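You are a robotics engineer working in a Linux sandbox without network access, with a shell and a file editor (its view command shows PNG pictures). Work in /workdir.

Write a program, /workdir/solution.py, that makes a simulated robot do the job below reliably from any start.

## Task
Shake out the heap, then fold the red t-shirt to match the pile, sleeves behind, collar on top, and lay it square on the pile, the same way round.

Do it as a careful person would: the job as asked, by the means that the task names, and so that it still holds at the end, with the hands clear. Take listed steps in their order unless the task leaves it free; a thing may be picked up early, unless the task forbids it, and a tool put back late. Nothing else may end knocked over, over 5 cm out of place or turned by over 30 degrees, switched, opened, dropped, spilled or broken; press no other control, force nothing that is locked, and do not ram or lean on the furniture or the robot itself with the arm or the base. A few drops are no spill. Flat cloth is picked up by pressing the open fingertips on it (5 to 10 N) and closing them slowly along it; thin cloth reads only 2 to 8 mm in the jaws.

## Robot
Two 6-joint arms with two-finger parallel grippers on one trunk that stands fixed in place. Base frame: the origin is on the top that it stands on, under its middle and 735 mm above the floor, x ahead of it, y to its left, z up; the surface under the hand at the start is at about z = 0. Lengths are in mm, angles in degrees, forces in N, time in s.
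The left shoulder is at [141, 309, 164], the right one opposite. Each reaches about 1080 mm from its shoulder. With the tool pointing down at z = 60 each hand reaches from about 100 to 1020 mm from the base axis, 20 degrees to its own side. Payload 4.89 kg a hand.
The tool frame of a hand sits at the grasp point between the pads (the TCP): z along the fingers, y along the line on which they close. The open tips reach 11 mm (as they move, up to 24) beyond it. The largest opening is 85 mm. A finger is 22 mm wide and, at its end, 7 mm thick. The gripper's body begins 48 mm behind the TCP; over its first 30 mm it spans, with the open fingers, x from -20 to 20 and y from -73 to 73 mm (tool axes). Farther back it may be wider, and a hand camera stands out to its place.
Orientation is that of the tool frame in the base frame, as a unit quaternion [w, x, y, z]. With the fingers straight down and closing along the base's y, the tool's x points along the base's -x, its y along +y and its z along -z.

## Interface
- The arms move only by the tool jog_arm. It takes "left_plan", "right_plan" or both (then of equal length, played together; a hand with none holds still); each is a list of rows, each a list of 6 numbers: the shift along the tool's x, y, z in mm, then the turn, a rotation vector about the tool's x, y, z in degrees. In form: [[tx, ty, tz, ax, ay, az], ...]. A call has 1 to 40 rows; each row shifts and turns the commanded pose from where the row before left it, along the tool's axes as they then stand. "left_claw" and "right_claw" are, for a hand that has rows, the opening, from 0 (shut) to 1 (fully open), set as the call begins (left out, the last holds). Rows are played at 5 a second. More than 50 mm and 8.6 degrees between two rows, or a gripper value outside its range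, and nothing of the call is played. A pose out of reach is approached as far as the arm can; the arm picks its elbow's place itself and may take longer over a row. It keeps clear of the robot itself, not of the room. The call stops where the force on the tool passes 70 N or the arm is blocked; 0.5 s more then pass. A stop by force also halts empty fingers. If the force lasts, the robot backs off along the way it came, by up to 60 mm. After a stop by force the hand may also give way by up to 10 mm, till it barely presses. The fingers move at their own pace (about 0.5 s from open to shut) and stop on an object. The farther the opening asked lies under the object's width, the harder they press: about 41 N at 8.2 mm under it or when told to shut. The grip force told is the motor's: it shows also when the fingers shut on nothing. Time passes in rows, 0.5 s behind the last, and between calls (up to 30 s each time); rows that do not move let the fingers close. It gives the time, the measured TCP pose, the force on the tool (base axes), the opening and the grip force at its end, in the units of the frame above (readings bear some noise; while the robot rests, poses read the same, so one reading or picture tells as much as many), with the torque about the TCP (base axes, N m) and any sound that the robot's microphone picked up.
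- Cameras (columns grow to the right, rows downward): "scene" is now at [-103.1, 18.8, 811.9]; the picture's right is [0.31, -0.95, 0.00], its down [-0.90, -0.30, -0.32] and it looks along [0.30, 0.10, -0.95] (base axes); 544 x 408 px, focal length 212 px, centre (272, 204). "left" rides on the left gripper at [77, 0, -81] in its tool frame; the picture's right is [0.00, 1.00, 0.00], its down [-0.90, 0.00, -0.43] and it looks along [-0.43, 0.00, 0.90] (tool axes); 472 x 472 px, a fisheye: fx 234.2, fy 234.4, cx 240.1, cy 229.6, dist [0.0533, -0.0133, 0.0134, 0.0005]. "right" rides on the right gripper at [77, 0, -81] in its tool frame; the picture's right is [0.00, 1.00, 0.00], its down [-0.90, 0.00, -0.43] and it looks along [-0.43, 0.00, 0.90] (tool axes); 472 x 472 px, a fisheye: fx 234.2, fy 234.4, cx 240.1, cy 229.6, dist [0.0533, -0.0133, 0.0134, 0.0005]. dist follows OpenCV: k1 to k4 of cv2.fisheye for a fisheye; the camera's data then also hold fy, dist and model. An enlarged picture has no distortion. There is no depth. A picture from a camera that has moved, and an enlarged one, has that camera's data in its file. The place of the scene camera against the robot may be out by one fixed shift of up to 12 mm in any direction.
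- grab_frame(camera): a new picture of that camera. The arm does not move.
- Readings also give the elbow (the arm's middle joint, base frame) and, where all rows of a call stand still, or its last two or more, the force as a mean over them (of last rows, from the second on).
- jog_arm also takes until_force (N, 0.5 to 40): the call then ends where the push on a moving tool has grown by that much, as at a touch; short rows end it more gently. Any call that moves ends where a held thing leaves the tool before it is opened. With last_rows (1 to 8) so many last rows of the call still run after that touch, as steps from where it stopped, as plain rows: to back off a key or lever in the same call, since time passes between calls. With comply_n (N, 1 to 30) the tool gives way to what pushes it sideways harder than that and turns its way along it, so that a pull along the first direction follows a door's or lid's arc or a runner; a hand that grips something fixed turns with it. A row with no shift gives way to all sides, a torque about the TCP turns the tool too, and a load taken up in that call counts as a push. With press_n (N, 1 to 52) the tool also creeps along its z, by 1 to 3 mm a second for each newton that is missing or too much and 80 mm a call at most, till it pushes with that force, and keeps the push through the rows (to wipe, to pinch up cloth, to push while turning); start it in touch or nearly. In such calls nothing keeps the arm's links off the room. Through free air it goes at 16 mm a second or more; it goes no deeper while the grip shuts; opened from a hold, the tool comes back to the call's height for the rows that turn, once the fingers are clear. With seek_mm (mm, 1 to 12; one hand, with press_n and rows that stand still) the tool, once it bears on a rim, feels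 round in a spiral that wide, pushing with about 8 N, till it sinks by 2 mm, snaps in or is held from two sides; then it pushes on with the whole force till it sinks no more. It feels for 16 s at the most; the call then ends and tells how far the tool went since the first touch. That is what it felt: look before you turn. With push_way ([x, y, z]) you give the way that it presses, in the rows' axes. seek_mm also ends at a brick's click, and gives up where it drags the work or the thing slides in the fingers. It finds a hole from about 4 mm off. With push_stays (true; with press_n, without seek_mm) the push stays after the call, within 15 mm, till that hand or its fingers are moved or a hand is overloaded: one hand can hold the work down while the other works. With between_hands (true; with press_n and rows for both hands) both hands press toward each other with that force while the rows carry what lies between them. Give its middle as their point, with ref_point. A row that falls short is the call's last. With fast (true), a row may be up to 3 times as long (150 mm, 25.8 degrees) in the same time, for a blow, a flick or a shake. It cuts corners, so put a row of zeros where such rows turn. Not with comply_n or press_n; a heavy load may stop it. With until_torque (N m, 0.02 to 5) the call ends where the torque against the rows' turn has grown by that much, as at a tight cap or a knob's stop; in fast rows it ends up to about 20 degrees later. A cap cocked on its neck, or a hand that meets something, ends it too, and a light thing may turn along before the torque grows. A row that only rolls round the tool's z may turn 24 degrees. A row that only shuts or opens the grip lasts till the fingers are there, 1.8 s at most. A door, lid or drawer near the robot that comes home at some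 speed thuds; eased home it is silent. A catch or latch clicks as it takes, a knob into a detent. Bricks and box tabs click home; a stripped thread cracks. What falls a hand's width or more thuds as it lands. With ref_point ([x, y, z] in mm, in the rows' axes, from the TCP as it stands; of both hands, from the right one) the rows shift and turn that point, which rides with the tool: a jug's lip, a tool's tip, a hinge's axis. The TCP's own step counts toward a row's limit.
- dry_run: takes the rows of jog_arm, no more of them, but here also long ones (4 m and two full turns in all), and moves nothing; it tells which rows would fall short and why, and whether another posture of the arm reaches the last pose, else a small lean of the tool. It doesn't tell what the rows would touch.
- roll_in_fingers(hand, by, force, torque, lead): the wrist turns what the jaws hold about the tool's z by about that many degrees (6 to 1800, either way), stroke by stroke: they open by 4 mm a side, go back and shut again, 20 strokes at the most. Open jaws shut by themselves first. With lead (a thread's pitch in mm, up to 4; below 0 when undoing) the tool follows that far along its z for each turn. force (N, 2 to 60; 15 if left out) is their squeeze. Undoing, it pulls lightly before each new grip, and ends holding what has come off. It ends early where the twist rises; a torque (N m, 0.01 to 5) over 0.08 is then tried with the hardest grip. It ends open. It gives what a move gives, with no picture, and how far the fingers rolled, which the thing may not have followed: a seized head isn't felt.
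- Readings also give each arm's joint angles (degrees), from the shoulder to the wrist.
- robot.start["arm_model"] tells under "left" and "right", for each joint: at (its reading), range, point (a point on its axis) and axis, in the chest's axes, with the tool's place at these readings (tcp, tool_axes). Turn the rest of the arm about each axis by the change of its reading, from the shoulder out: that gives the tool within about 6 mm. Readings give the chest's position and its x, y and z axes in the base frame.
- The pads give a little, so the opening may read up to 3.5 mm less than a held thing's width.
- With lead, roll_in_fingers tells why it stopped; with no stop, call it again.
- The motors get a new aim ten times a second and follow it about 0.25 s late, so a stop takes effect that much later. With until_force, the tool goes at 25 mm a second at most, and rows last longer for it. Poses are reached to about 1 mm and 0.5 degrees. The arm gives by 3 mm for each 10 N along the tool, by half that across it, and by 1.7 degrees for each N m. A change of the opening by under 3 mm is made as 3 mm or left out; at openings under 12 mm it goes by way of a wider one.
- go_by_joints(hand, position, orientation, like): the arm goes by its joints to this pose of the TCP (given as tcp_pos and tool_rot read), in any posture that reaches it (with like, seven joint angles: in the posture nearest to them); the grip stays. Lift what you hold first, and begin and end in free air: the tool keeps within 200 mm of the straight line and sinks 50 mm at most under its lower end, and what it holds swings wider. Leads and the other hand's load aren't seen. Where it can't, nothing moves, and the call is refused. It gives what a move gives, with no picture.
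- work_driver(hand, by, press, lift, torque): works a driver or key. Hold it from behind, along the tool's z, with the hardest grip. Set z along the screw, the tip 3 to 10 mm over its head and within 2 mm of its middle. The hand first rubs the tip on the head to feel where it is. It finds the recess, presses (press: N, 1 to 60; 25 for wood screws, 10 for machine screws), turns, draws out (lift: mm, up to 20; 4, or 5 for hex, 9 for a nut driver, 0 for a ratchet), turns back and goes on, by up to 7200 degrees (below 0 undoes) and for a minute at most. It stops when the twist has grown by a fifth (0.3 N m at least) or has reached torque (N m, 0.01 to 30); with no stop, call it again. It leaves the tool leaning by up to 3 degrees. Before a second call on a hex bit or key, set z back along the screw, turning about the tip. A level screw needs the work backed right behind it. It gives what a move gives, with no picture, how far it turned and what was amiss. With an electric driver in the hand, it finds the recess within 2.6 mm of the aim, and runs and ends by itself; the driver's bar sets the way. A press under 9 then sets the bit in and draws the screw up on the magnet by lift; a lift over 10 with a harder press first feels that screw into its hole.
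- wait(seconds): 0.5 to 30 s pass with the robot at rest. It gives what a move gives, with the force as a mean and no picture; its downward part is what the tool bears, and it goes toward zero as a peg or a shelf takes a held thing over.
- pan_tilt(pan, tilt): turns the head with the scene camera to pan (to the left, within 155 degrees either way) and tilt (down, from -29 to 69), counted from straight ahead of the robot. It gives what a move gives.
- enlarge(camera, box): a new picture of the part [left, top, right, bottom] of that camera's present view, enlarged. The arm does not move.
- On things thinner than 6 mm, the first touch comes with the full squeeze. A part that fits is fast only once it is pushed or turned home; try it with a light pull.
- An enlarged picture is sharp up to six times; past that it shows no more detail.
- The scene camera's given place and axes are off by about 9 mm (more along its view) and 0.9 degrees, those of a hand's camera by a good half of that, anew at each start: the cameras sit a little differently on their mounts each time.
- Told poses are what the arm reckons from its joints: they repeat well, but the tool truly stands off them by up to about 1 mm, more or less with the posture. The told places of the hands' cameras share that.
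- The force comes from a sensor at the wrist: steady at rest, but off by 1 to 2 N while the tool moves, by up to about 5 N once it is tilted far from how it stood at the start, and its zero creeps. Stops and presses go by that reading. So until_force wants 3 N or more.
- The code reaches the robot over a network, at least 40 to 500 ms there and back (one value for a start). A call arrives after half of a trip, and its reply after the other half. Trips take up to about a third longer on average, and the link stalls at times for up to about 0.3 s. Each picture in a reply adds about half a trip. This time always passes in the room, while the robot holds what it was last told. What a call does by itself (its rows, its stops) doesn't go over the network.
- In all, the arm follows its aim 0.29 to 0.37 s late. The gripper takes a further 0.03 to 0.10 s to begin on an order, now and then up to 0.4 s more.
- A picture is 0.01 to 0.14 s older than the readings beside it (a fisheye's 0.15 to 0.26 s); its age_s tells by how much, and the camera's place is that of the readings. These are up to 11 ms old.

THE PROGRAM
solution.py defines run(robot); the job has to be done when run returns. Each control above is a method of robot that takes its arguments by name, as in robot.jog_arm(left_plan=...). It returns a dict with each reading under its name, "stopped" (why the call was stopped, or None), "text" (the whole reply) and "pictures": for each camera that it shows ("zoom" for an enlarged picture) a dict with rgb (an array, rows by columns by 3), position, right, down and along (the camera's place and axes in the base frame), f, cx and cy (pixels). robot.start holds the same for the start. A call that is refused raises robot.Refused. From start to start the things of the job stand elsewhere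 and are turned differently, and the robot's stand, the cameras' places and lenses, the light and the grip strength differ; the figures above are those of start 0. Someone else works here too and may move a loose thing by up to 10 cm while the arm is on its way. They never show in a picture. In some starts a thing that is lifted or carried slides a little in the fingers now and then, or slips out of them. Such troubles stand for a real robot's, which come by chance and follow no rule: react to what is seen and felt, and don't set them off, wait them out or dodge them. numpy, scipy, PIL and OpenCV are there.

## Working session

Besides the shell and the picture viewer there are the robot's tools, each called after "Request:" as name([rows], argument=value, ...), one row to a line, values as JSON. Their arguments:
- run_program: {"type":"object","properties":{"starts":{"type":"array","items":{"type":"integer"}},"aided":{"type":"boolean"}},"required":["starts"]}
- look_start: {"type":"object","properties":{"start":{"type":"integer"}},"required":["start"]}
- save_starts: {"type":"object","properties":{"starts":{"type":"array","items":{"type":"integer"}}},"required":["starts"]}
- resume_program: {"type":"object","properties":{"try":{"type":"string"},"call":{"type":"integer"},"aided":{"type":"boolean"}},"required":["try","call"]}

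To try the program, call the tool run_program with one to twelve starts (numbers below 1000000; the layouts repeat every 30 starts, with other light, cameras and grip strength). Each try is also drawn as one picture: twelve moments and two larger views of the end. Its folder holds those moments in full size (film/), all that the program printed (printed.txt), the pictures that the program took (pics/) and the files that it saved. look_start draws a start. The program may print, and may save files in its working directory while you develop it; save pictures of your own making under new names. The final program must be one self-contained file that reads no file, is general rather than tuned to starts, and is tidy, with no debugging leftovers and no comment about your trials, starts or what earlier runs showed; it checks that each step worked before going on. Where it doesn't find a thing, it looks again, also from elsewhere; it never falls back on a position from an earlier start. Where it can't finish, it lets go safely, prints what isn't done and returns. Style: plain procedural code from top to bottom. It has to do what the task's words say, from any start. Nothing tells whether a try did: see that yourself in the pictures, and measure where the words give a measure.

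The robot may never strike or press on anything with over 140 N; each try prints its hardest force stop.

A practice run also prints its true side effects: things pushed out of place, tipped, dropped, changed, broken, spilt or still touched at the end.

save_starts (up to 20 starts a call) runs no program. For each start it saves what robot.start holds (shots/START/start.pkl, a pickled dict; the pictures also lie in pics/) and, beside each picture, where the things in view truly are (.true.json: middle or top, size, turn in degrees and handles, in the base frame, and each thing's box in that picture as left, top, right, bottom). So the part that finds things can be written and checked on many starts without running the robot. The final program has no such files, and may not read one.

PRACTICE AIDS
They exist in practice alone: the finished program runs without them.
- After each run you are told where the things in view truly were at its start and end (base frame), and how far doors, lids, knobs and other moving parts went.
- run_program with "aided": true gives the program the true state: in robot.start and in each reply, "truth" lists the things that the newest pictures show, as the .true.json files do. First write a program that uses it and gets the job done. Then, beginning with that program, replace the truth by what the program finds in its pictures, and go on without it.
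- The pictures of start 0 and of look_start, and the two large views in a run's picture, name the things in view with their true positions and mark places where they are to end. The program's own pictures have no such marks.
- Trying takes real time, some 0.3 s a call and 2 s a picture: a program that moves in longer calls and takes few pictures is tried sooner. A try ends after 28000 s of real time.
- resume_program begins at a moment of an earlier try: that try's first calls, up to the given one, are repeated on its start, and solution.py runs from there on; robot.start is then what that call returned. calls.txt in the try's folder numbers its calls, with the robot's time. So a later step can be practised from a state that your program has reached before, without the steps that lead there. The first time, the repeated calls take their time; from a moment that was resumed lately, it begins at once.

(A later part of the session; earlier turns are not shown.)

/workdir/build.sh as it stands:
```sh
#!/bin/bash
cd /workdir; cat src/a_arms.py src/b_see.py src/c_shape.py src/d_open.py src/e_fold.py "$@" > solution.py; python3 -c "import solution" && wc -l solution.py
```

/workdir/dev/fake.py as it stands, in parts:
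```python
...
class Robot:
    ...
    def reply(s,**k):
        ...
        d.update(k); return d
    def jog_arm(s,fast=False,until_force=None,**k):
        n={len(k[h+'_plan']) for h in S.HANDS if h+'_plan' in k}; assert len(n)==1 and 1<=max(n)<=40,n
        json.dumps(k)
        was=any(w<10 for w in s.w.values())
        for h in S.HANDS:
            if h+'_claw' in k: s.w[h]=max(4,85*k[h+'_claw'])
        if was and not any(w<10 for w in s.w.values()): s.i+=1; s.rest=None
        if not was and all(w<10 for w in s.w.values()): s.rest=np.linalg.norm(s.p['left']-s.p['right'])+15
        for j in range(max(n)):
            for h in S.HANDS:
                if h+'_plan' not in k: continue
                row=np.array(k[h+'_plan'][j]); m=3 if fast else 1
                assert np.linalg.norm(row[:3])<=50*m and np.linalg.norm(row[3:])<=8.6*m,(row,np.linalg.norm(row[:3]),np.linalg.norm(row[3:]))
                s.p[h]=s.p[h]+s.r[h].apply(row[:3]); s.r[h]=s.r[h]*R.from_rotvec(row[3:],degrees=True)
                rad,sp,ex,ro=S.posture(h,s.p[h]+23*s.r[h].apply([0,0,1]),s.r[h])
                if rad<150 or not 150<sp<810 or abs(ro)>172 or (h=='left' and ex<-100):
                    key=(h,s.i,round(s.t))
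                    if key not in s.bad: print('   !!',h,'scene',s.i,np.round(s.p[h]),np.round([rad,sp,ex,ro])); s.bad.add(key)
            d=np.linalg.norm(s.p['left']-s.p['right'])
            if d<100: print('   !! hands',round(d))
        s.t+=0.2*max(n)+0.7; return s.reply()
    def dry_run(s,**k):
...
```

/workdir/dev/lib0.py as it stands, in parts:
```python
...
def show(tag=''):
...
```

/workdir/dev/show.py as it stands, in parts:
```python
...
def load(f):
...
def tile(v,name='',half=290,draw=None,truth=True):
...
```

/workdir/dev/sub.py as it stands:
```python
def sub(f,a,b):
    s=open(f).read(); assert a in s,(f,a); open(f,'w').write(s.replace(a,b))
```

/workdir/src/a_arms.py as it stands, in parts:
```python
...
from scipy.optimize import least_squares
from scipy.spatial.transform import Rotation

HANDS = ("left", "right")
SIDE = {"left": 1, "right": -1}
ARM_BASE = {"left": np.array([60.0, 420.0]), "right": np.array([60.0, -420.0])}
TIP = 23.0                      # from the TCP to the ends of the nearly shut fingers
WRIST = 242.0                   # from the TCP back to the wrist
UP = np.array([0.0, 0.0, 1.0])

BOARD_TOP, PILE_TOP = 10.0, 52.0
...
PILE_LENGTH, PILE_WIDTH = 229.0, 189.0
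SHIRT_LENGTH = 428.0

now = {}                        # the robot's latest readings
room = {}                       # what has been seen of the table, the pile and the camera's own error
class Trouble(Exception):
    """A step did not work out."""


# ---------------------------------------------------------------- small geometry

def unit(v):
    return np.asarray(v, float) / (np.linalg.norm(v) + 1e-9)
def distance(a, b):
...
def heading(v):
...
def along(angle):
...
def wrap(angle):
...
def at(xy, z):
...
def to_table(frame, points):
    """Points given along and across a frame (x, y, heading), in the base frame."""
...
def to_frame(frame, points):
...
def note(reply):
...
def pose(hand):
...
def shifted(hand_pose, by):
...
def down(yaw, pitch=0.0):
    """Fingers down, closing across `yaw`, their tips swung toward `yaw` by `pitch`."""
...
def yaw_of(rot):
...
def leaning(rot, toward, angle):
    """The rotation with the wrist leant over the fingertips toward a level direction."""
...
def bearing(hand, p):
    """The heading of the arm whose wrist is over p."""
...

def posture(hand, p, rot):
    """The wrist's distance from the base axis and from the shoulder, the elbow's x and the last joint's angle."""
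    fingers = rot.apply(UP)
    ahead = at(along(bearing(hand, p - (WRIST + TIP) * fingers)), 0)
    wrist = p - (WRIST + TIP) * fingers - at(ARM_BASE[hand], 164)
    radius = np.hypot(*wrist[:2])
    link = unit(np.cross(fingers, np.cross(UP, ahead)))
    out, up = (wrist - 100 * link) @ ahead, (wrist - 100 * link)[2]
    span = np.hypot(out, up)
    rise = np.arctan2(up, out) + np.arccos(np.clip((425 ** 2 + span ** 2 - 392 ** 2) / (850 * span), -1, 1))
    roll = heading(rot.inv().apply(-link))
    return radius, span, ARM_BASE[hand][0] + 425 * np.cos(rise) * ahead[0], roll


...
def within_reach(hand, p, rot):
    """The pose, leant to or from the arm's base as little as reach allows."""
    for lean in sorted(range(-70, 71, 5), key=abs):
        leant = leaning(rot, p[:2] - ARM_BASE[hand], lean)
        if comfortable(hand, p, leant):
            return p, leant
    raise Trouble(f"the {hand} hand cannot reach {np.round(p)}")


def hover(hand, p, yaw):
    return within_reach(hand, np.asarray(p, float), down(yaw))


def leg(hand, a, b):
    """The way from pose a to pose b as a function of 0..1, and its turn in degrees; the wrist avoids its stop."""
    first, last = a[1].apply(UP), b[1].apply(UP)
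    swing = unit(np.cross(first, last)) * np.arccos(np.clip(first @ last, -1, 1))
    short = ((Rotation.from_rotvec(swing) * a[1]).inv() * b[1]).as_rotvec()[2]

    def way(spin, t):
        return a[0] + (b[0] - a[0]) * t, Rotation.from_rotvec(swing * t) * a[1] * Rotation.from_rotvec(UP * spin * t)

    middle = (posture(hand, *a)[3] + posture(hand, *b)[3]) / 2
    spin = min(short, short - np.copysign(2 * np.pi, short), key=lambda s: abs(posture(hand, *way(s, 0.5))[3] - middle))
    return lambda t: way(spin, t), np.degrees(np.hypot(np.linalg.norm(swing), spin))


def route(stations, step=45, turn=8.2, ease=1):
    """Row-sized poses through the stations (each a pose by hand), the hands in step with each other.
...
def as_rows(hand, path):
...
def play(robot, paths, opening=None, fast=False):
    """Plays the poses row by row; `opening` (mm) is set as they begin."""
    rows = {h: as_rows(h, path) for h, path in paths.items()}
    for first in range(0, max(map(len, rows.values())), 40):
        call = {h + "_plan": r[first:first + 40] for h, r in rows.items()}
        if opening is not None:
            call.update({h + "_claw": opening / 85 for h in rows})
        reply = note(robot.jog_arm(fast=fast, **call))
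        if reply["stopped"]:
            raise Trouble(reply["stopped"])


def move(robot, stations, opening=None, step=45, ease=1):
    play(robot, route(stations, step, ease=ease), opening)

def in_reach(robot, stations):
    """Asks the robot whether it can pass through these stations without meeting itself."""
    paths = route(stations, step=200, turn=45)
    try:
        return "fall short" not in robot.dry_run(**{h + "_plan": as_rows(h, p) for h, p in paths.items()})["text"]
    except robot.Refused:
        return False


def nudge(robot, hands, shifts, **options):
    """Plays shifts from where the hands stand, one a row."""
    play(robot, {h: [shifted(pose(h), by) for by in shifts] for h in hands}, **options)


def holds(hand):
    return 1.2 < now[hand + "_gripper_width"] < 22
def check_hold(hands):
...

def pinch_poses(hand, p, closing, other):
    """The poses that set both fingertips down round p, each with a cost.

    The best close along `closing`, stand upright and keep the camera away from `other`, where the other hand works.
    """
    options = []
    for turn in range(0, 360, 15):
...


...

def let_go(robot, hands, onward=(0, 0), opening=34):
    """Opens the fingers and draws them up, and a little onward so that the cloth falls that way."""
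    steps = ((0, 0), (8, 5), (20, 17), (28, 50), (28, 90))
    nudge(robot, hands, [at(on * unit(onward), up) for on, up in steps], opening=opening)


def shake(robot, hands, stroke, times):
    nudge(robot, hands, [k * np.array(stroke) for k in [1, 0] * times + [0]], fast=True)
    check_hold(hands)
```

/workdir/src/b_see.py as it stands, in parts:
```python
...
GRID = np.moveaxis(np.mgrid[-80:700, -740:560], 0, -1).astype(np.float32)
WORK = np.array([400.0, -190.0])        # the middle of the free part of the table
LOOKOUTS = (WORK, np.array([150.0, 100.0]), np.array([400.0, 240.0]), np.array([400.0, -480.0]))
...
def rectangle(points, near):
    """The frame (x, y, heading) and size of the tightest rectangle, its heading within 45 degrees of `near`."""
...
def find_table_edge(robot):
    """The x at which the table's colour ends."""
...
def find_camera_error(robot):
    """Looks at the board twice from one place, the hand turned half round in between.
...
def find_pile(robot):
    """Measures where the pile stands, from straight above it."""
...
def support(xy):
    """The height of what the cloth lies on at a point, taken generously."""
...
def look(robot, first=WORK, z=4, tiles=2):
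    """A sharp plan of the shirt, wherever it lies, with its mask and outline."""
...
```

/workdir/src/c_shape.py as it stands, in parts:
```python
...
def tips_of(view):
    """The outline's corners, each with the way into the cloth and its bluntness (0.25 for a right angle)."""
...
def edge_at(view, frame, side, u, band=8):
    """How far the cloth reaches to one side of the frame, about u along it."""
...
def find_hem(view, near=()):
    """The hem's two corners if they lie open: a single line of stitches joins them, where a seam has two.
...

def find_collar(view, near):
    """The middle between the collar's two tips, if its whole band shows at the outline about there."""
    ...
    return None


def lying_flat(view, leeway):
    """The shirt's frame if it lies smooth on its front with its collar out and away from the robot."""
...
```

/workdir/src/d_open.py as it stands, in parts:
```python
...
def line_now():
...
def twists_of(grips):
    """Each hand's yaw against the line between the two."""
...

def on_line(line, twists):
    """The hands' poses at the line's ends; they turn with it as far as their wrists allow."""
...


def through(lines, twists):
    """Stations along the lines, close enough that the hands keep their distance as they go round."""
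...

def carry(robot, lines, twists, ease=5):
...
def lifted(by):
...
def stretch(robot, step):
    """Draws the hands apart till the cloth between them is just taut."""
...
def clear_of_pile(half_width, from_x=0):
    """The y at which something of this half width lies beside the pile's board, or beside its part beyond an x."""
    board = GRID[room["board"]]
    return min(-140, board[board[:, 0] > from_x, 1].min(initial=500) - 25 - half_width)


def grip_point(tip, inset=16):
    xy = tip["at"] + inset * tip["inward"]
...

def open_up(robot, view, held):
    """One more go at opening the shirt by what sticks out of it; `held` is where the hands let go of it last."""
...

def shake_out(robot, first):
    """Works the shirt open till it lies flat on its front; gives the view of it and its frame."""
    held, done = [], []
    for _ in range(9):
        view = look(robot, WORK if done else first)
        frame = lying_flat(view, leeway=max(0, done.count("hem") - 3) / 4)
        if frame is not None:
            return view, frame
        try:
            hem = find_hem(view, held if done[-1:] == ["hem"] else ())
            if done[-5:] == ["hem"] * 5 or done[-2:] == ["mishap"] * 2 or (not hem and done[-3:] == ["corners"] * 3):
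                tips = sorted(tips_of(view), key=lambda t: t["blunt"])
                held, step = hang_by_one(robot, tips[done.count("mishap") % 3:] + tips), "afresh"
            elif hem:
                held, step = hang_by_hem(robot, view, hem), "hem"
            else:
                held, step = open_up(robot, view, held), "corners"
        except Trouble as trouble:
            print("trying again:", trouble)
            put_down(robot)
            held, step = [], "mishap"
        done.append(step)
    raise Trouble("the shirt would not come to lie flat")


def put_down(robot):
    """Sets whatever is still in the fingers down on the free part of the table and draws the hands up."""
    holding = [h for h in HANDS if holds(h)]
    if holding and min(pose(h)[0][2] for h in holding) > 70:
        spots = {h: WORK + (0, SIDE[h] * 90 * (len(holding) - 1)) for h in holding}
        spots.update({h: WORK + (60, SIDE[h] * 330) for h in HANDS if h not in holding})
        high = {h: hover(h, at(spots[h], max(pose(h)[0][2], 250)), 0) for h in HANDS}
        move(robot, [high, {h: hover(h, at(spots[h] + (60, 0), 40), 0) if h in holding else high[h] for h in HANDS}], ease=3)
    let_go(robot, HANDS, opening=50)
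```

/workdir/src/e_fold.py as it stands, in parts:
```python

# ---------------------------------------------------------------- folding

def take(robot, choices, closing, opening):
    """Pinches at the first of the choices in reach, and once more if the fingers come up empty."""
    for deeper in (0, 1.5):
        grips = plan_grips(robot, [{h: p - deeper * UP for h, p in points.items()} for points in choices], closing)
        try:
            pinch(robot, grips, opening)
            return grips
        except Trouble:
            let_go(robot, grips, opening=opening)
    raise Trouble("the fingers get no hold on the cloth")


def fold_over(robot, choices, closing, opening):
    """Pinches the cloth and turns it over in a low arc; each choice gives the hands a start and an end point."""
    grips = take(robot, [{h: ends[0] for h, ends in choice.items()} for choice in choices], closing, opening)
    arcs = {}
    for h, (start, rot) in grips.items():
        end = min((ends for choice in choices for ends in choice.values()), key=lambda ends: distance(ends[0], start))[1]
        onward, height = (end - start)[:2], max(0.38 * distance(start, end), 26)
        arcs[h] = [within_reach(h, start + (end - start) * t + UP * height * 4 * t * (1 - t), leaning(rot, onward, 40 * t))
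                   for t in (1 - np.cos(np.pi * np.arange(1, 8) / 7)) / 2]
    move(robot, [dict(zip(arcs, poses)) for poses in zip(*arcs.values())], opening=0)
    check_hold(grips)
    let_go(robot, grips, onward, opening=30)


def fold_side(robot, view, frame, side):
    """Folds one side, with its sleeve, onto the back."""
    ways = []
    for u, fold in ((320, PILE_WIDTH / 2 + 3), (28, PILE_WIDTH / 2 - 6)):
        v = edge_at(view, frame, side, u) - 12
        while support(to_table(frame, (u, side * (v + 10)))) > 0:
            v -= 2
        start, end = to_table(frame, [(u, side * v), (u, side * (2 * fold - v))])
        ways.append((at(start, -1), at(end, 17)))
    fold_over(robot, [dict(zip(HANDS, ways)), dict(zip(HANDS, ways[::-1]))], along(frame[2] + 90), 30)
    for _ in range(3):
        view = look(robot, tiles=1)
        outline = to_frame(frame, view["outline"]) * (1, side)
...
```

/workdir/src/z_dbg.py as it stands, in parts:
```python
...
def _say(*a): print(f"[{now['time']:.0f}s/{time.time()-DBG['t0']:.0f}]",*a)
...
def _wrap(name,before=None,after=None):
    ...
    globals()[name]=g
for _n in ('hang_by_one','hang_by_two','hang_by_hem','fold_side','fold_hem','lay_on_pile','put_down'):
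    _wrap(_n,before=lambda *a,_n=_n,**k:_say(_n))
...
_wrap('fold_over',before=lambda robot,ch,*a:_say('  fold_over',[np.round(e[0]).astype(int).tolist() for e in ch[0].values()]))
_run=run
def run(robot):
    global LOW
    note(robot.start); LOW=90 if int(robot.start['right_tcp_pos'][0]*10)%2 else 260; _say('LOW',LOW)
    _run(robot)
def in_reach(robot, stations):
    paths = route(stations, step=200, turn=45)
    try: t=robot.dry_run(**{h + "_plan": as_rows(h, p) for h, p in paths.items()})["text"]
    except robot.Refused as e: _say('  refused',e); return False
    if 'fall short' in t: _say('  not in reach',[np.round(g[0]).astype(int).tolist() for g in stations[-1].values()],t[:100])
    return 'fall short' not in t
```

```bash
cd /workdir && cp -r src /tmp/src_019 && python3 - <<'E'
import sys,re; sys.path.insert(0,'dev')
from sub import sub
A='src/a_arms.py'
s=open(A).read()
i=s.index('def posture('); j=s.index('def hover(')
s=s[:i]+'''def joints(hand, p, rot):
    """Where the shoulder, the elbow and the three wrist joints stand in a pose."""
    shoulder, fingers = at(ARM_BASE[hand], 164), rot.apply(UP)
    third = p - (WRIST + TIP) * fingers
    ahead = at(along(bearing(hand, third)), 0)
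    second = third - 100 * unit(np.cross(fingers, np.cross(UP, ahead)))
    first = second + SIDE[hand] * 134 * np.cross(UP, ahead)
    span = distance(first, shoulder)
    rise = np.arctan2((first - shoulder)[2], (first - shoulder) @ ahead)
    rise += np.arccos(np.clip((425 ** 2 + span ** 2 - 392 ** 2) / (850 * span), -1, 1))
    return shoulder, shoulder + 425 * (np.cos(rise) * ahead + np.sin(rise) * UP), first, second, third


def roll_of(hand, p, rot):
    """The last joint's angle."""
    *_, second, third = joints(hand, p, rot)
    return heading(rot.inv().apply(second - third))


def comfortable(hand, p, rot):
    """Whether the arm takes this pose well within its limits and with its elbow over the table."""
    shoulder, elbow, first, _, third = joints(hand, p, rot)
    return (distance(third[:2], shoulder[:2]) > 175 and 170 < distance(first, shoulder) < 785
            and elbow[0] > (-70 if hand == "left" else -220) and abs(roll_of(hand, p, rot)) < 162)


def balls(hand, p, rot):
    """The arm as balls (x, y, z, radius): upper arm, forearm, wrist, gripper and camera."""
    shoulder, elbow, first, second, third = joints(hand, p, rot)
    chain = [elbow, first, second, third, p - 100 * rot.apply(UP)]
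    upper = np.linspace(shoulder, elbow, 8) + second - first
    lower = np.vstack([np.linspace(a, b, 7) for a, b in zip(chain, chain[1:])])
    return np.vstack([np.insert(upper, 3, 75, 1), np.insert(lower, 3, 50, 1), [*(p + rot.apply([77, 0, -104])), 20]])


def clearance(poses):
    """The gap between the two arms; a hand without a pose stands where it is."""
    left, right = (balls(h, *poses.get(h, pose(h))) for h in HANDS)
    return (cdist(left[:, :3], right[:, :3]) - left[:, 3:] - right[:, 3]).min()


def within_reach(hand, p, rot):
    """The pose, leant to or from the arm's base as little as reach allows."""
    for lean in sorted(range(-70, 71, 5), key=abs):
        leant = leaning(rot, p[:2] - ARM_BASE[hand], lean)
        if comfortable(hand, p, leant):
            return p, leant
    raise Trouble(f"the {hand} hand cannot reach {np.round(p)}")


def apart(poses):
    """The poses within reach, the wrists leant away from each other as little as keeps the arms clear."""
    middle = np.mean([p for p, _ in poses.values()], 0)
    for leans in sorted(product(range(0, 41, 10), repeat=len(poses)), key=np.linalg.norm):
        leant = {h: within_reach(h, p, leaning(rot, (p - middle)[:2], lean)) for (h, (p, rot)), lean in zip(poses.items(), leans)}
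        if clearance(leant) > 30:
            return leant
    raise Trouble("the arms would be in each other's way")


'''+s[j:]
s=s.replace('posture(hand, *a)[3] + posture(hand, *b)[3]','roll_of(hand, *a) + roll_of(hand, *b)').replace('posture(hand, *way(s, 0.5))[3]','roll_of(hand, *way(s, 0.5))')
s=s.replace('from scipy.spatial.transform','from scipy.spatial.distance import cdist\nfrom scipy.spatial.transform')
s=s.replace('''            raise Trouble(reply["stopped"])
''','''            raise Trouble(reply["stopped"])
    if not fast and any(distance(pose(h)[0], path[-1][0]) > 20 for h, path in paths.items()):
        raise Trouble("a hand fell short of its aim")
''')
i=s.index('def in_reach('); j=s.index('def nudge(')
s=s[:i]+'''def in_reach(robot, stations):
    """Whether the arms can pass through these stations without meeting each other or the trunk."""
    paths = route(stations, step=70, turn=20)
    if min(clearance(dict(zip(paths, poses))) for poses in zip(*paths.values())) < 10:
        return False
    paths = route(stations, step=200, turn=45)
    try:
        return "fall short" not in robot.dry_run(**{h + "_plan": as_rows(h, p) for h, p in paths.items()})["text"]
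    except robot.Refused:
        return False


'''+s[j:]
i=s.index('def pinch_poses('); j=s.index('def let_go(')
s=s[:i]+'''def pinch_poses(hand, p, inward, other):
    """The poses that set both fingertips down round p, each with a cost, the best first.

    The best close along `inward`, stand upright and keep the camera away from `other`, where the other hand works.
    """
    options = []
    for turn in range(0, 360, 15):
        yaw = heading(inward) + turn
        cost = 0.8 * abs(turn % 180 - 90) + 0.02 * abs(wrap(yaw - heading(p[:2] - ARM_BASE[hand])))
        cost += 60 * max(0, -along(yaw) @ unit((other - p)[:2])) * (distance(other, p) < 250)
        options += [(cost + abs(pitch), yaw, pitch) for pitch in range(-40, 41, 5)]
    for cost, yaw, pitch in sorted(options):
        grip = p + UP * 11 * abs(np.sin(np.radians(pitch))), down(yaw, pitch)
        if comfortable(hand, *grip) and comfortable(hand, *shifted(grip, 90 * UP)):
            yield cost, grip


def approach(grips):
    return [apart({h: (p + 190 * UP, down(yaw_of(rot))) for h, (p, rot) in grips.items()}),
            {h: shifted(grip, 90 * UP) for h, grip in grips.items()},
            {h: (p - 14 * rot.apply(UP), rot) for h, (p, rot) in grips.items()}]


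def plan_grips(robot, choices):
    """Pinch poses for the first choice that the arms can take; it gives each hand a point and the way into the cloth."""
    for choice in choices:
        others = [p for p, _ in reversed(choice.values())]
        poses = [islice(pinch_poses(h, *spot, other), 60) for (h, spot), other in zip(choice.items(), others)]
        options = sorted(product(*poses), key=lambda option: sum(cost for cost, _ in option))
        options = ({h: grip for h, (_, grip) in zip(choice, option)} for option in options[:1500])
        for grips in islice((grips for grips in options if clearance(grips) > 25), 0, 60, 4):
            with suppress(Trouble):
                if in_reach(robot, approach(grips) + [grips]):
                    return grips
    raise OutOfReach("the cloth is out of reach there")


def press(robot, hands, rows, opening):
    call = {h + "_plan": [[0] * 6] * rows for h in hands} | {h + "_claw": opening / 85 for h in hands}
    if note(robot.jog_arm(press_n=PRESS, **call))["stopped"]:
        raise Trouble(now["stopped"])


def pinch(robot, choices, opening):
    """Presses the open fingertips on the cloth and shuts them along it; further in if they come up empty."""
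    for further in (0, 9):
        grips = plan_grips(robot, [{h: (p + at(further * way, 0), way) for h, (p, way) in c.items()} for c in choices])
        move(robot, approach(grips), opening)
        for rows in (7, 5, 5, 5):
            press(robot, grips, rows, opening)
            if all(now[h + "_force"][2] > 3 for h in grips):
                break
        press(robot, grips, 3, 0)
        if all(map(holds, grips)):
            return grips
        let_go(robot, grips, opening=opening)
    raise Trouble("the fingers get no hold on the cloth")


'''+s[j:]
s=s.replace('''    """A step did not work out."""
''','''    """A step did not work out."""


class OutOfReach(Trouble):
    """A grip was not tried, since the arms cannot take it."""
''')
s=s.replace('UP = np.array','PRESS = 8.0                     # N, of the fingertips on the cloth\nUP = np.array')
open(A,'w').write(s)

D='src/d_open.py'
s=open(D).read()
i=s.index('def on_line('); j=s.index('def through(')
s=s[:i]+'''def on_line(line, twists, lean=0):
    """The hands' poses at the line's ends; they turn with it as far as their wrists allow."""
    poses = {}
    for h in HANDS:
        p = line[:3] + at(SIDE[h] * line[4] / 2 * along(line[3]), 0)
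        yaw = np.clip(line[3] + twists[h], bearing(h, p) - 150, bearing(h, p) + 150)
        poses[h] = p, leaning(down(yaw), along(line[3] - 90), lean)
    return apart(poses)


'''+s[j:]
s=s.replace('min(-140, board','min(-115, board')
i=s.index('def grip_point('); j=s.index('def open_up(')
s=s[:i]+'''def spot_at(tip, inset=16, way=None):
    """The point to pinch a corner at, and the way along which to shut the fingers."""
    xy = np.minimum(tip["at"] + inset * tip["inward"], (room["edge"] - 18, 450))
    way = tip["inward"] if way is None else way
    return at(xy, support(xy)), way if way @ tip["inward"] > 0 else -way


def left_and_right(a, b):
    return dict(zip(HANDS, sorted((a, b), key=lambda spot: -spot[0][1])))


def hang_by_one(robot, tips):
    """Lifts the shirt by the first of the tips in reach, shakes it and draws it out on the table."""
    pinch(robot, [{"right": spot_at(tip)} for tip in tips], 36)
    start, yaw = pose("right")[0], yaw_of(pose("right")[1])
    rising = [shifted(pose("right"), 90 * UP), hover("right", at(start[:2] * 0.8 + WORK * 0.2, 380), yaw),
              hover("right", (410, -130, 670), 20)]
    move(robot, [{"right": p} for p in rising], opening=0, ease=3)
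    shake(robot, ["right"], (-60, 0, -120), 4)
    move(robot, [{"right": hover("right", p, 0)} for p in ((410, -60, 530), (410, -550, 55), (410, -600, 15))], ease=5)
    let_go(robot, ["right"], (0, -1))
    return [pose("right")[0][:2]]


def hang_by_two(robot, pairs):
    """Lifts the shirt by the first pair of tips in reach, shakes it slack, pulls it taut and lays it out."""
    choices = [left_and_right(*(spot_at(tip, way=along(heading(a["at"] - b["at"]) + 90)) for tip in (a, b))) for a, b in pairs]
    twists = twists_of(pinch(robot, choices, 36))
    span, y = line_now()[4], clear_of_pile(230)
    carry(robot, [lifted(100), (410, y + 30, 530, 90, min(span - 10, 220))], twists, ease=3)
    shake(robot, HANDS, (-50, 0, -110), 3)
    carry(robot, [(400, y, 470, 90, span - 15)], twists, ease=3)
    span = stretch(robot, 14)
    shake(robot, HANDS, (-25, 0, -70), 2)
    y, end = clear_of_pile(max(span / 2 + 35, 215)), room["edge"] - 50
    drop = 400 if span < 380 else 330
    carry(robot, [(end - drop + 20, y, drop + 10, 90, span)], twists)
    carry(robot, [(end - 50, y, 52, 90, span), (end, y, 8, 90, span)], twists)
    let_go(robot, HANDS, (1, 0))
    return [pose(h)[0][:2] for h in HANDS]


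def hang_by_shoulders(robot, view, frame):
    """Lets the hem hang free, so that the front and the back come to lie in line with each other."""
    outline = to_frame(frame, view["outline"])
    tops = [(outline[np.abs(outline[:, 1] - v) < 6, 0].max(initial=300), v) for v in (120, -120)]
    return hang_by_two(robot, [[{"at": top, "inward": -along(frame[2])} for top in to_table(frame, tops)]])


def hang_by_hem(robot, view, corners):
    """Lifts the shirt by its hem, shakes it and draws it over the table's edge till it lies on its front.

    Where that would need crossed arms it is laid down sideways, from where the hands can take it the other way round.
    """
    toward_collar = frame_on(view, corners)[2]
    line = toward_collar + (-90 if view["front"] else 90)
    if DIAG: spots = [spot_at(corner, 15) for corner in corners]
    else: spots = [spot_at(corner, 21, along(toward_collar)) for corner in corners]
    left, right = sorted(spots, key=lambda spot: -spot[0][:2] @ along(line))
    choices = [{"left": left, "right": right}, {"left": right, "right": left}]
    grips = pinch(robot, choices if abs(wrap(line - 85)) < 115 else choices[1:], 32)
    twists, y = twists_of(grips), min(clear_of_pile(165), clear_of_pile(205, from_x=400))
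    carry(robot, [lifted(100), (440, y - 20, 490, 90, line_now()[4] - 12)], twists)
    span = stretch(robot, 7)
    shake(robot, HANDS, (0, 0, -70), 2)
    if distance(grips["left"][0], left[0]) < distance(grips["left"][0], right[0]):
        beyond, end = room["edge"] + 45, room["edge"] - SHIRT_LENGTH + 14
        carry(robot, [(beyond, y, 470, 90, span), (beyond, y, LOW, 90, span)], twists)
        carry(robot, [(end + 110, y, 45, 90, span), (end + 40, y, 25, 90, span), (end, y, 6, 90, span)], twists)
        let_go(robot, HANDS, (-1, 0))
        return [pose(h)[0][:2] for h in HANDS]
    for line in (165, 15, 150, 30):
        way = along(line + 90) * np.sign(along(line + 90)[1])
        lines = [(*((390, -90) - back * way), z, line, span) for back, z in ((350, 410), (50, 52), (0, 8))]
        try:
            stations = through(lines, twists)
        except Trouble:
            continue
        if in_reach(robot, stations):
            carry(robot, lines[:1], twists)
            carry(robot, lines[1:], twists)
            let_go(robot, HANDS, way)
            return [pose(h)[0][:2] for h in HANDS]
    raise Trouble("the hands cannot turn the shirt round")


'''+s[j:]
i=s.index('def shake_out('); j=s.index('def put_down(')
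s=s[:i]+'''def shake_out(robot, first):
    """Works the shirt open till it lies flat on its front; gives the view of it and its frame."""
    held, done = [], []
    for _ in range(ROUNDS):
        view = look(robot, WORK if done else first)
        frame = lying_flat(view, leeway=max(0, done.count("hem") - 3) / 3)
        if frame is not None:
            return view, frame
        hem = find_hem(view, held if done[-1:] == ["hem"] else ())
        stuck = (len(done) > 7 and "afresh" not in done[-8:] and done[-1] == "hem") or done[-2:] == ["mishap"] * 2
        try:
            if stuck or (not hem and done[-3:] == ["corners"] * 3):
                tips = sorted(tips_of(view), key=lambda t: t["blunt"])
                held, step = hang_by_one(robot, tips[done.count("mishap") % 3:] + tips), "afresh"
            elif not hem:
                held, step = open_up(robot, view, held), "corners"
            elif done[-1:] == ["hem"] and not view["front"] and abs(frame_on(view, hem)[2]) < 20:
                held, step = hang_by_shoulders(robot, view, frame_on(view, hem)), "shoulders"
            else:
                held, step = hang_by_hem(robot, view, hem), "hem"
        except Trouble as trouble:
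            print("trying again:", trouble)
            put_down(robot)
            held, step = [], "mishap"
        done.append(step)
    raise Trouble("the shirt would not come to lie flat")


'''+s[j:]
open(D,'w').write(s)

sub('src/c_shape.py','def find_collar(','''def frame_on(view, corners):
    """The shirt's frame, from the corners of its hem."""
    a, b = (corner["at"] for corner in corners)
    across = along(heading(a - b) + 90)
    return np.r_[(a + b) / 2, heading(across * np.sign((GRID[view["mask"]].mean(0) - a) @ across))]


def find_collar(''')
open('src/e_fold.py','w').write('''

# ---------------------------------------------------------------- folding

def fold_over(robot, choices, opening):
    """Pinches the cloth and turns it over in a low arc; each choice gives the hands a start and an end point."""
    grips = pinch(robot, [{h: (a, unit((b - a)[:2])) for h, (a, b) in choice.items()} for choice in choices], opening)
    arcs = {}
    for h, (start, rot) in grips.items():
        end = min((ends for choice in choices for ends in choice.values()), key=lambda ends: distance(ends[0], start))[1]
        onward, height = (end - start)[:2], max(0.38 * distance(start, end), 26)
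        arcs[h] = [(start + (end - start) * t + UP * height * 4 * t * (1 - t), leaning(rot, onward, 40 * t))
                   for t in (1 - np.cos(np.pi * np.arange(1, 8) / 7)) / 2]
    move(robot, [apart(dict(zip(arcs, poses))) for poses in zip(*arcs.values())], opening=0)
    check_hold(grips)
    let_go(robot, grips, onward, opening=30)


def fold_side(robot, view, frame, side):
    """Folds one side, with its sleeve, onto the back."""
    ways = []
    for u, fold in ((320, PILE_WIDTH / 2 - 2), (28, PILE_WIDTH / 2 - 6)):
        v = edge_at(view, frame, side, u) - 12
        while support(to_table(frame, (u, side * (v + 10)))) > 0:
            v -= 2
        start, end = to_table(frame, [(u, side * v), (u, side * (2 * fold - v))])
        ways.append((at(start, 0), at(end, 17)))
    fold_over(robot, [dict(zip(HANDS, ways)), dict(zip(HANDS, ways[::-1]))], 30)
    for _ in range(3):
        view = look(robot, tiles=1)
        outline = to_frame(frame, view["outline"]) * (1, side)
        u, v = outline[outline[:, 1].argmax()]
        if v < PILE_WIDTH / 2 + 14:
            return view
        start, end = to_table(frame, [(u, side * (v - 10)), (u, side * (PILE_WIDTH - v - 15))])
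        fold_over(robot, [{h: (at(start, 0), at(end, 20))} for h in HANDS[::side]], 30)
    raise Trouble("a side of the shirt does not stay folded")


def fold_hem(robot, view, frame):
    """Folds the hem up onto the back, so far that the shirt will be as long as the pile; gives the way it heads."""
    near, far = to_table(frame, [(u, (edge_at(view, frame, 1, u) - edge_at(view, frame, -1, u)) / 2) for u in (45, 340)])
    frame = np.r_[near, heading(far - near)]
    outline = to_frame(frame, view["outline"])
    fold = outline[:, 0].max() - (PILE_LENGTH - GAIN_IN_TURNING) - 20
    ways = {}
    for h in HANDS:
        v = SIDE[h] * (edge_at(view, frame, SIDE[h], 0) - 24)
        u = outline[np.abs(outline[:, 1] - v) < 5, 0].min(initial=0) + 17
        start, end = to_table(frame, [(u, v), (2 * fold - u, v)])
        ways[h] = (at(start, 0), at(end, 30))
    fold_over(robot, [ways], 36)
    return frame[2]


# ---------------------------------------------------------------- onto the pile

def lift_by_fold(robot, view, toward_collar, z):
    """Lifts the folded shirt by its fold till it hangs with its front to the robot; gives its length and the twists."""
    frame, (length, _) = rectangle(view["outline"], toward_collar)
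    outline = to_frame(frame, view["outline"])
    fold = outline[outline[:, 0] < 40 - length / 2]
    spots = []
    for side in (1, -1):
        v = (fold[:, 1].max() + fold[:, 1].min()) / 2 + side * (np.ptp(fold[:, 1]) / 2 - 24)
        u = fold[np.abs(fold[:, 1] - v) < 5, 0].min(initial=40 - length / 2) + 15
        spots.append((at(to_table(frame, (u, v)), z), along(frame[2])))
    twists = twists_of(pinch(robot, [left_and_right(*spots)], 46))
    *start, _, line, span = line_now()
    rising = [(*(start + on * along(frame[2])), z + up, line, span) for on, up in ((70, 110), (130, length + 35))]
    carry(robot, rising, twists, ease=3)
    return length, twists


def lay_on_pile(robot, length, twists):
    """Sets the hanging shirt's collar on that of the pile and lays the rest down behind it."""
    pile, high, (x, y, _, line, span) = room["pile"], PILE_TOP + length + 25, line_now()

    def over(u, z):
        return np.array([*to_table(pile, (u, 0)), z, pile[2] + 90, span])

    carry(robot, [(x, y, high, line, span), over(-length / 2 - 5, high)], twists)
    laying = ((-length / 2, length - 5, 0), (-length / 8, 0.6 * length, 15), (length / 2 - 64, 73, 30), (length / 2 - 19, 18, 30))
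    move(robot, [on_line(over(u, PILE_TOP + z), twists, lean) for u, z, lean in laying], step=30, ease=3)
    check_hold(HANDS)
    let_go(robot, HANDS, along(pile[2]), opening=36)


def off_the_pile(view):
    """How far the shirt's four edges lie outside those of the pile: far, left, near and right."""
    outline = to_frame(room["pile"], view["outline"])
    return np.r_[outline.max(0), -outline.min(0)] - np.tile((PILE_LENGTH / 2, PILE_WIDTH / 2), 2)


def check_size(view, near, size):
    measured = rectangle(view["outline"], near)[1]
    if np.any(np.abs(measured - size) > 21):
        raise Trouble(f"the folded shirt measures {np.round(measured)}")


def stack(robot, toward_collar):
    """Turns the folded shirt over onto the pile, and lays it anew while it lies off the pile's edges."""
    find_pile(robot)
    view, z = look(robot, z=14, tiles=1), 4
    check_size(view, toward_collar, (PILE_LENGTH - GAIN_IN_TURNING, PILE_WIDTH))
    for _ in range(3):
        lay_on_pile(robot, *lift_by_fold(robot, view, toward_collar, z))
        view = look(robot, room["pile"][:2], z=PILE_TOP + 14)
        if not view["front"]:
            raise Trouble("the shirt's front is not on top")
        if np.abs(off_the_pile(view)).max() < 17:
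            check_size(view, room["pile"][2], (PILE_LENGTH, PILE_WIDTH))
            return
        toward_collar, z = room["pile"][2] + 180, PILE_TOP + 4
    raise Trouble("the shirt does not lie square on the pile")


def run(robot):
    note(robot.start)
    first = LOOKOUTS[1]
    for _ in range(ATTEMPTS):
        try:
            if "board" not in room:
                find_table_edge(robot)
                find_camera_error(robot)
                find_table_edge(robot)
                find_pile(robot)
            view, frame = shake_out(robot, first)
            for side in (1, -1):
                view = fold_side(robot, view, frame, side)
            stack(robot, fold_hem(robot, view, frame))
            return
        except Trouble as trouble:
            print("this attempt failed:", trouble)
            put_down(robot)
            first = WORK
    print("not done: the shirt does not lie folded on the pile")
''')
sub(A,'SHIRT_LENGTH = 428.0','SHIRT_LENGTH = 428.0\nGAIN_IN_TURNING = 18.0          # the folded shirt grows this much longer as it is turned over by its fold\nROUNDS, ATTEMPTS = 18, 3')
sub(A,'''

class OutOfReach(Trouble):
    """A grip was not tried, since the arms cannot take it."""
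''','')
sub(A,'raise OutOfReach','raise Trouble')

Z='src/z_dbg.py'
s=open(Z).read()
s=s[:s.index('_run=run')]+'''_run=run
def run(robot):
    global LOW,DIAG,ROUNDS,ATTEMPTS
    note(robot.start); k=int(robot.start['right_tcp_pos'][0]*10); LOW=90 if k%2 else 260; DIAG=(k//2)%3>0; _say('LOW',LOW,'DIAG',DIAG)
    ROUNDS,ATTEMPTS=9,1
    dry=robot.dry_run
    def dr(**k):
        r=dry(**k)
        if 'fall short' in r['text']: _say('  not in reach',r['text'][:90])
        return r
    try: robot.dry_run=dr
    except Exception: pass
    _run(robot)
_wrap('press',after=lambda r,robot,hands,rows,opening:opening and _say('  pressed',[(int(pose(h)[0][2]),now[h+'_force'][2]) for h in hands]))
_wrap('check_size',before=lambda view,near,size:_say('size',np.round(rectangle(view['outline'],near)[1])))
'''
s=s.replace("'hang_by_hem','fold_side'","'hang_by_hem','hang_by_shoulders','fold_side'")
open(Z,'w').write(s)

F='dev/fake.py'
s=open(F).read()
s=s.replace("def jog_arm(s,fast=False,until_force=None,**k):","def jog_arm(s,fast=False,until_force=None,press_n=None,**k):")
s=s.replace("rad,sp,ex,ro=S.posture(h,s.p[h]+23*s.r[h].apply([0,0,1]),s.r[h])","P=(s.p[h]+23*s.r[h].apply([0,0,1]),s.r[h]); J=S.joints(h,*P); rad,sp,ex,ro=S.distance(J[4][:2],J[0][:2]),S.distance(J[2],J[0]),J[1][0],S.roll_of(h,*P)")
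s=s.replace("""            d=np.linalg.norm(s.p['left']-s.p['right'])
            if d<100: print('   !! hands',round(d))
        s.t+=0.2*max(n)+0.7; return s.reply()""","""            d=S.clearance({h:(s.p[h]+23*s.r[h].apply([0,0,1]),s.r[h]) for h in S.HANDS})
            if d<8 and ('c',round(s.t)) not in s.bad: s.bad.add(('c',round(s.t))); print('   !! clearance',round(d),'scene',s.i,np.round(s.p['left']),np.round(s.p['right']))
        s.t+=0.2*max(n)+0.7
        if press_n:
            if max(n)==7:
                for h in S.HANDS:
                    if h+'_plan' in k: s.p[h]=s.p[h]+s.r[h].apply([0,0,11])
            return s.reply(left_force=[0,0,8],right_force=[0,0,8])
        return s.reply()""")
open(F,'w').write(s)
E
./build.sh src/z_dbg.py; cat > /tmp/fk2.py <<'E'
import sys,os,glob
sys.path.insert(0,'/workdir'); sys.path.insert(0,'/workdir/dev')
import numpy as np,cv2
import fake, solution as S, show
os.makedirs('/tmp/fk',exist_ok=True); os.chdir('/tmp/fk'); D='/workdir/runs/'
def tv(f,dx=0,dy=0):
    v=show.load(D+f+'.pkl'); M=np.float32([[1,0,dy],[0,1,dx]])
    return cv2.warpAffine(np.float32(v['plan']),M,(1300,780)),cv2.warpAffine(np.uint8(v['mask']),M,(1300,780))
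sc=[tv(f'019_start19/view0{k}') for k in (4,5,6)]+[tv('019_start27/view08',0,-20)]
top=show.load(D+'019_start27/view10.pkl')
lf=S.lying_flat
S.lying_flat=lambda view,leeway:lf(view,2)
S.check_size=lambda *a:0
for k in map(int,sys.argv[1:]):
    S.room.clear(); rb=fake.Robot(k,list(sc)); print('START',k,rb.pile)
    c=np.array([405,332])-S.ORIGIN; M=cv2.getRotationMatrix2D((float(c[1]),float(c[0])),float(rb.pile[2]),0.85); M[:,2]+=(rb.pile[1]-332,rb.pile[0]-405)
    rb.scenes.append((cv2.warpAffine(np.float32(top['plan']),M,(1300,780)),cv2.warpAffine(np.uint8(top['mask']),M,(1300,780))))
    S.room.clear(); S.run(rb)
E
time python3 /tmp/fk2.py 21 2>&1 | tail -50
```

```text
1060 solution.py
[23s/4]   fold_over [[513, 18, 0], [222, -39, 0]]
[28s/4]   pressed [(3, 8), (3, 8)]
[30s/4]   pinched l:[513, 18, 3] Fz8 w4 g0 r:[222, -39, 3] Fz8 w4 g0
[33s/4]   release l:[516, -186, 17] Fz0.0 w4 g0 r:[223, -145, 17] Fz-0.0 w4 g0
   !! left scene 1 [ 514. -226.  126.] [889. 814. 307.  60.]
[37s/5] view 2 area 1051 front False open None top None
[37s/5] fold_side
[37s/5]   fold_over [[518, -347, 0], [225, -317, 0]]
[44s/5]   pressed [(4, 8), (5, 8)]
[45s/5]   pinched l:[517, -347, 5] Fz8 w4 g0 r:[226, -317, 6] Fz8 w4 g0
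[48s/5]   release l:[516, -191, 17] Fz-0.0 w4 g0 r:[224, -221, 17] Fz0.0 w4 g0
[53s/5] view 3 area 777 front False open None top None
[53s/5] fold_hem
[53s/5]   fold_over [[211, -107, 0], [195, -238, 0]]
[59s/6]   pressed [(5, 8), (5, 8)]
[60s/6]   pinched l:[211, -106, 6] Fz8 w4 g0 r:[195, -238, 6] Fz8 w4 g0
[64s/6]   release l:[578, -97, 30] Fz0.0 w4 g0 r:[601, -228, 30] Fz-0.0 w4 g0
[70s/6]   pile size [229. 189.]
[70s/6] pile [407.9 266.9  30. ] []
[73s/6] view 4 area 383 front False open None top None
[79s/6]   pressed [(7, 8), (7, 8)]
[80s/7]   pinched l:[401, -109, 7] Fz8 w4 g0 r:[392, -243, 7] Fz8 w4 g0
[82s/7]   lifted 224 l:[531, -116, 263] Fz0.0 w4 g0 r:[522, -251, 263] Fz-0.0 w4 g0
[82s/7] lay_on_pile
[90s/7]   release l:[455, 372, 70] Fz0.0 w4 g0 r:[522, 255, 70] Fz-0.0 w4 g0
   !! right scene 4 [552. 269. 182.] [880. 817. 357.  82.]
   !! right scene 4 [548. 268. 196.] [871. 812. 340.  74.]
[96s/7] view 5 area 231 front True open None top None
[96s/7] off pile [-29. -22. -24. -19.]
[102s/8]   pressed [(59, 8), (63, 8)]
[104s/8]   pinched l:[448, 333, 59] Fz8 w4 g0 r:[494, 255, 63] Fz8 w4 g0
[106s/8]   lifted 177 l:[334, 271, 268] Fz-0.0 w4 g0 r:[380, 192, 268] Fz0.0 w4 g0
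[106s/8] lay_on_pile
[111s/8]   release l:[445, 341, 70] Fz0.0 w4 g0 r:[491, 262, 70] Fz-0.0 w4 g0
   !! right scene 5 [524. 274. 181.] [875. 812. 348.  85.]
[117s/9] view 6 area 231 front True open None top None
[117s/9] off pile [-29. -22. -24. -19.]
[124s/9]   pressed [(59, 8), (63, 8)]
[125s/9]   pinched l:[448, 333, 59] Fz8 w4 g0 r:[494, 255, 63] Fz8 w4 g0
[127s/9]   lifted 177 l:[334, 271, 268] Fz-0.0 w4 g0 r:[380, 192, 268] Fz0.0 w4 g0
[127s/9] lay_on_pile
[132s/9]   release l:[445, 341, 70] Fz0.0 w4 g0 r:[491, 262, 70] Fz-0.0 w4 g0
   !! right scene 6 [524. 274. 181.] [875. 812. 348.  85.]
[138s/10] view 7 area 231 front True open None top None
[138s/10] off pile [-29. -22. -24. -19.]
this attempt failed: the shirt does not lie square on the pile
[138s/10] put_down
[138s/10]   release 
   !! right scene 6 [482. 262. 487.] [739. 824. 278. -48.]
not done: the shirt does not lie folded on the pile
real	0m10.457s
user	0m10.236s
sys	0m0.643s
```

```bash
cd /workdir && python3 - <<'E'
import sys,re; sys.path.insert(0,'dev')
from sub import sub
A='src/a_arms.py'
sub(A,'''def nudge(robot, hands, shifts, **options):
    """Plays shifts from where the hands stand, one a row."""
    play(robot, {h: [shifted(pose(h), by) for by in shifts] for h in hands}, **options)


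''','')
sub(A,'''    steps = ((0, 0), (8, 5), (20, 17), (28, 50), (28, 90))
    nudge(robot, hands, [at(on * unit(onward), up) for on, up in steps], opening=opening)
''','''    steps = [at(on * unit(onward), up) for on, up in ((8, 5), (20, 17), (28, 50), (28, 90))]
    play(robot, {h: [pose(h)] for h in hands}, opening)
    move(robot, [{h: within_reach(h, *shifted(pose(h), by)) for h in hands} for by in steps])
''')
sub(A,'''    nudge(robot, hands, [k * np.array(stroke) for k in [1, 0] * times + [0]], fast=True)''','''    play(robot, {h: [shifted(pose(h), k * np.array(stroke)) for k in [1, 0] * times + [0]] for h in hands}, fast=True)''')
s=open('src/d_open.py').read()
s=s[:s.index('def put_down(')]+'''def put_down(robot):
    """Sets whatever is still in the fingers down on the free part of the table and draws the hands up."""
    holding = [h for h in HANDS if holds(h)]
    if holding and min(pose(h)[0][2] for h in holding) > 70:
        spots = {h: WORK + ((0, SIDE[h] * 90 * (len(holding) - 1)) if h in holding else (60, SIDE[h] * 330)) for h in HANDS}
        with suppress(Trouble):
            high = {h: hover(h, at(spots[h], max(pose(h)[0][2], 250)), 0) for h in HANDS}
            move(robot, [high, high | {h: hover(h, at(spots[h] + (60, 0), 40), 0) for h in holding}], ease=3)
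    for h in HANDS:
        with suppress(Trouble):
            let_go(robot, [h], opening=50)
'''
open('src/d_open.py','w').write(s)
E
grep -n nudge src/*; ./build.sh src/z_dbg.py; python3 /tmp/fk2.py $(seq 0 29) 2>&1 | grep -E 'START|!!|failed|Error|Trace|trying' | grep -v 'square on' | cut -c1-120 | head -90
```

```text
src/z_probe.py:14:        nudge(robot,HANDS,[20*UP,60*UP]); say('up',t)
1058 solution.py
START 0 [419. 274.  -9.]
START 1 [348. 295.   7.]
START 2 [408. 309.   5.]
START 3 [396. 247.   5.]
START 4 [384. 213.  -9.]
START 5 [423. 260.   6.]
START 6 [353. 308.  10.]
START 7 [419. 290.  21.]
START 8 [439. 182.   9.]
START 9 [460. 284.   0.]
START 10 [373. 273.   5.]
START 11 [402. 284.   6.]
START 12 [367. 298.  16.]
START 13 [394. 254.   2.]
START 14 [407. 306.  -3.]
START 15 [401. 282.  10.]
START 16 [396. 249.  17.]
START 17 [366. 290. -15.]
START 18 [445. 220.  -6.]
START 19 [419. 190.  22.]
   !! left scene 0 [360. 477. 300.] [ 306.  416. -114.  -38.]
START 20 [374. 281. -12.]
START 21 [408. 267.  30.]
START 22 [360. 288. -11.]
START 23 [401. 221. -11.]
START 24 [405. 206.  -6.]
START 25 [441. 277.   5.]
START 26 [389. 238.   4.]
START 27 [398. 321.   1.]
START 28 [377. 200.   6.]
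START 29 [388. 274.   3.]
```

```bash
cd /workdir && cat > /tmp/fk3.py <<'E'
import sys,os,glob
sys.path.insert(0,'/workdir'); sys.path.insert(0,'/workdir/dev')
import numpy as np,cv2
import fake, solution as S, show
os.makedirs('/tmp/fk',exist_ok=True); os.chdir('/tmp/fk'); D='/workdir/runs/'
def tv(f):
    v=show.load(f); return np.float32(v['plan']),np.uint8(v['mask'])
for d in sys.argv[1:]:
    k=int(d.split('start')[1]); sc=[tv(f) for f in sorted(glob.glob(D+d+'/view*.pkl'))]
    S.room.clear(); rb=fake.Robot(k%30,sc); print('START',k); S.run(rb)
E
python3 /tmp/fk3.py 019_start24 019_start26 019_start22 019_start18 2>&1 | grep -E 'START|!!|failed|Error|Trace|trying|hang_by|File' | cut -c1-120 | tr '\n' '|' | sed 's/START/\nSTART/g'
```

```text
START 24|[20s/5] hang_by_one|[45s/6] hang_by_two|[76s/7] hang_by_two|[107s/8] hang_by_hem|trying again: the arms would be in each other's way|[126s/10] hang_by_two|[157s/11] hang_by_two|[187s/13] hang_by_two|[217s/16] hang_by_one|[242s/17] hang_by_two|this attempt failed: the shirt would not come to lie flat|
START 26|[20s/22] hang_by_one|[45s/23] hang_by_two|[76s/24] hang_by_hem|[105s/25] hang_by_shoulders|[105s/25] hang_by_two|[136s/26] hang_by_hem|[165s/28] hang_by_shoulders|[165s/28] hang_by_two|[195s/29] hang_by_hem|[225s/30] hang_by_two|[256s/31] hang_by_two|this attempt failed: the shirt would not come to lie flat|
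START 22|[21s/36] hang_by_one|[46s/37] hang_by_two|[76s/39] hang_by_two|[107s/41] hang_by_hem|[137s/42] hang_by_hem|[171s/43] hang_by_hem|[202s/44] hang_by_hem|[234s/46] hang_by_hem|trying again: the right hand cannot reach [ 181. -279.   23.]|this attempt failed: the folded shirt measures [442. 203.]|
START 18|[21s/53] hang_by_one|[46s/54] hang_by_two|[77s/55] hang_by_hem|[106s/56] hang_by_hem|[137s/57] hang_by_hem|this attempt failed: the shirt's front is not on top|
```

```bash
cd /workdir && python3 - <<'E'
import sys,re; sys.path.insert(0,'dev')
from sub import sub
A='src/a_arms.py'
sub(A,'''    steps = [at(on * unit(onward), up) for on, up in ((8, 5), (20, 17), (28, 50), (28, 90))]
    play(robot, {h: [pose(h)] for h in hands}, opening)
    move(robot, [{h: within_reach(h, *shifted(pose(h), by)) for h in hands} for by in steps])
''','''    steps = ((0, 0), (8, 5), (20, 17), (28, 50), (28, 90))
    stations = [{h: shifted(pose(h), at(on * unit(onward), up)) for h in hands} for on, up in steps]
    with suppress(Trouble):
        stations[-2:] = [apart(station) for station in stations[-2:]]
    move(robot, stations, opening)
''')
E
./build.sh src/z_dbg.py; python3 /tmp/fk3.py 019_start22 2>&1 | grep -E 'START|!!|failed|Error|Trace|trying|hang_by|File' | cut -c1-120 | tr '\n' '|'; python3 - <<'E'
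import pickle
for k in range(12):
    s=pickle.load(open(f'/workdir/shots/{k}/start.pkl','rb')); j=int(s['right_tcp_pos'][0]*10); print(k,90 if j%2 else 260,(j//2)%3>0, s['right_tcp_pos'])
E
```

```text
1060 solution.py
START 22|[21s/5] hang_by_one|[45s/6] hang_by_two|[75s/8] hang_by_two|[105s/9] hang_by_hem|[134s/11] hang_by_hem|[168s/12] hang_by_hem|[198s/13] hang_by_hem|[229s/14] hang_by_hem|this attempt failed: the folded shirt measures [442. 203.]|0 90 False [474.7, 5.8, 246.3]
1 260 True [474.8, 5.5, 250.6]
2 90 False [471.1, 56.6, 250.8]
3 90 True [470.3, 62.7, 288.8]
4 90 True [473.1, 35.6, 239.2]
5 260 False [474.0, 23.2, 245.9]
6 260 True [474.4, 2.5, 282.7]
7 90 True [474.3, 26.3, 247.3]
8 90 True [386.7, 38.1, 318.5]
9 90 True [383.3, 65.1, 337.5]
10 90 False [471.1, 56.7, 265.3]
11 260 True [384.2, 57.8, 321.4]
```

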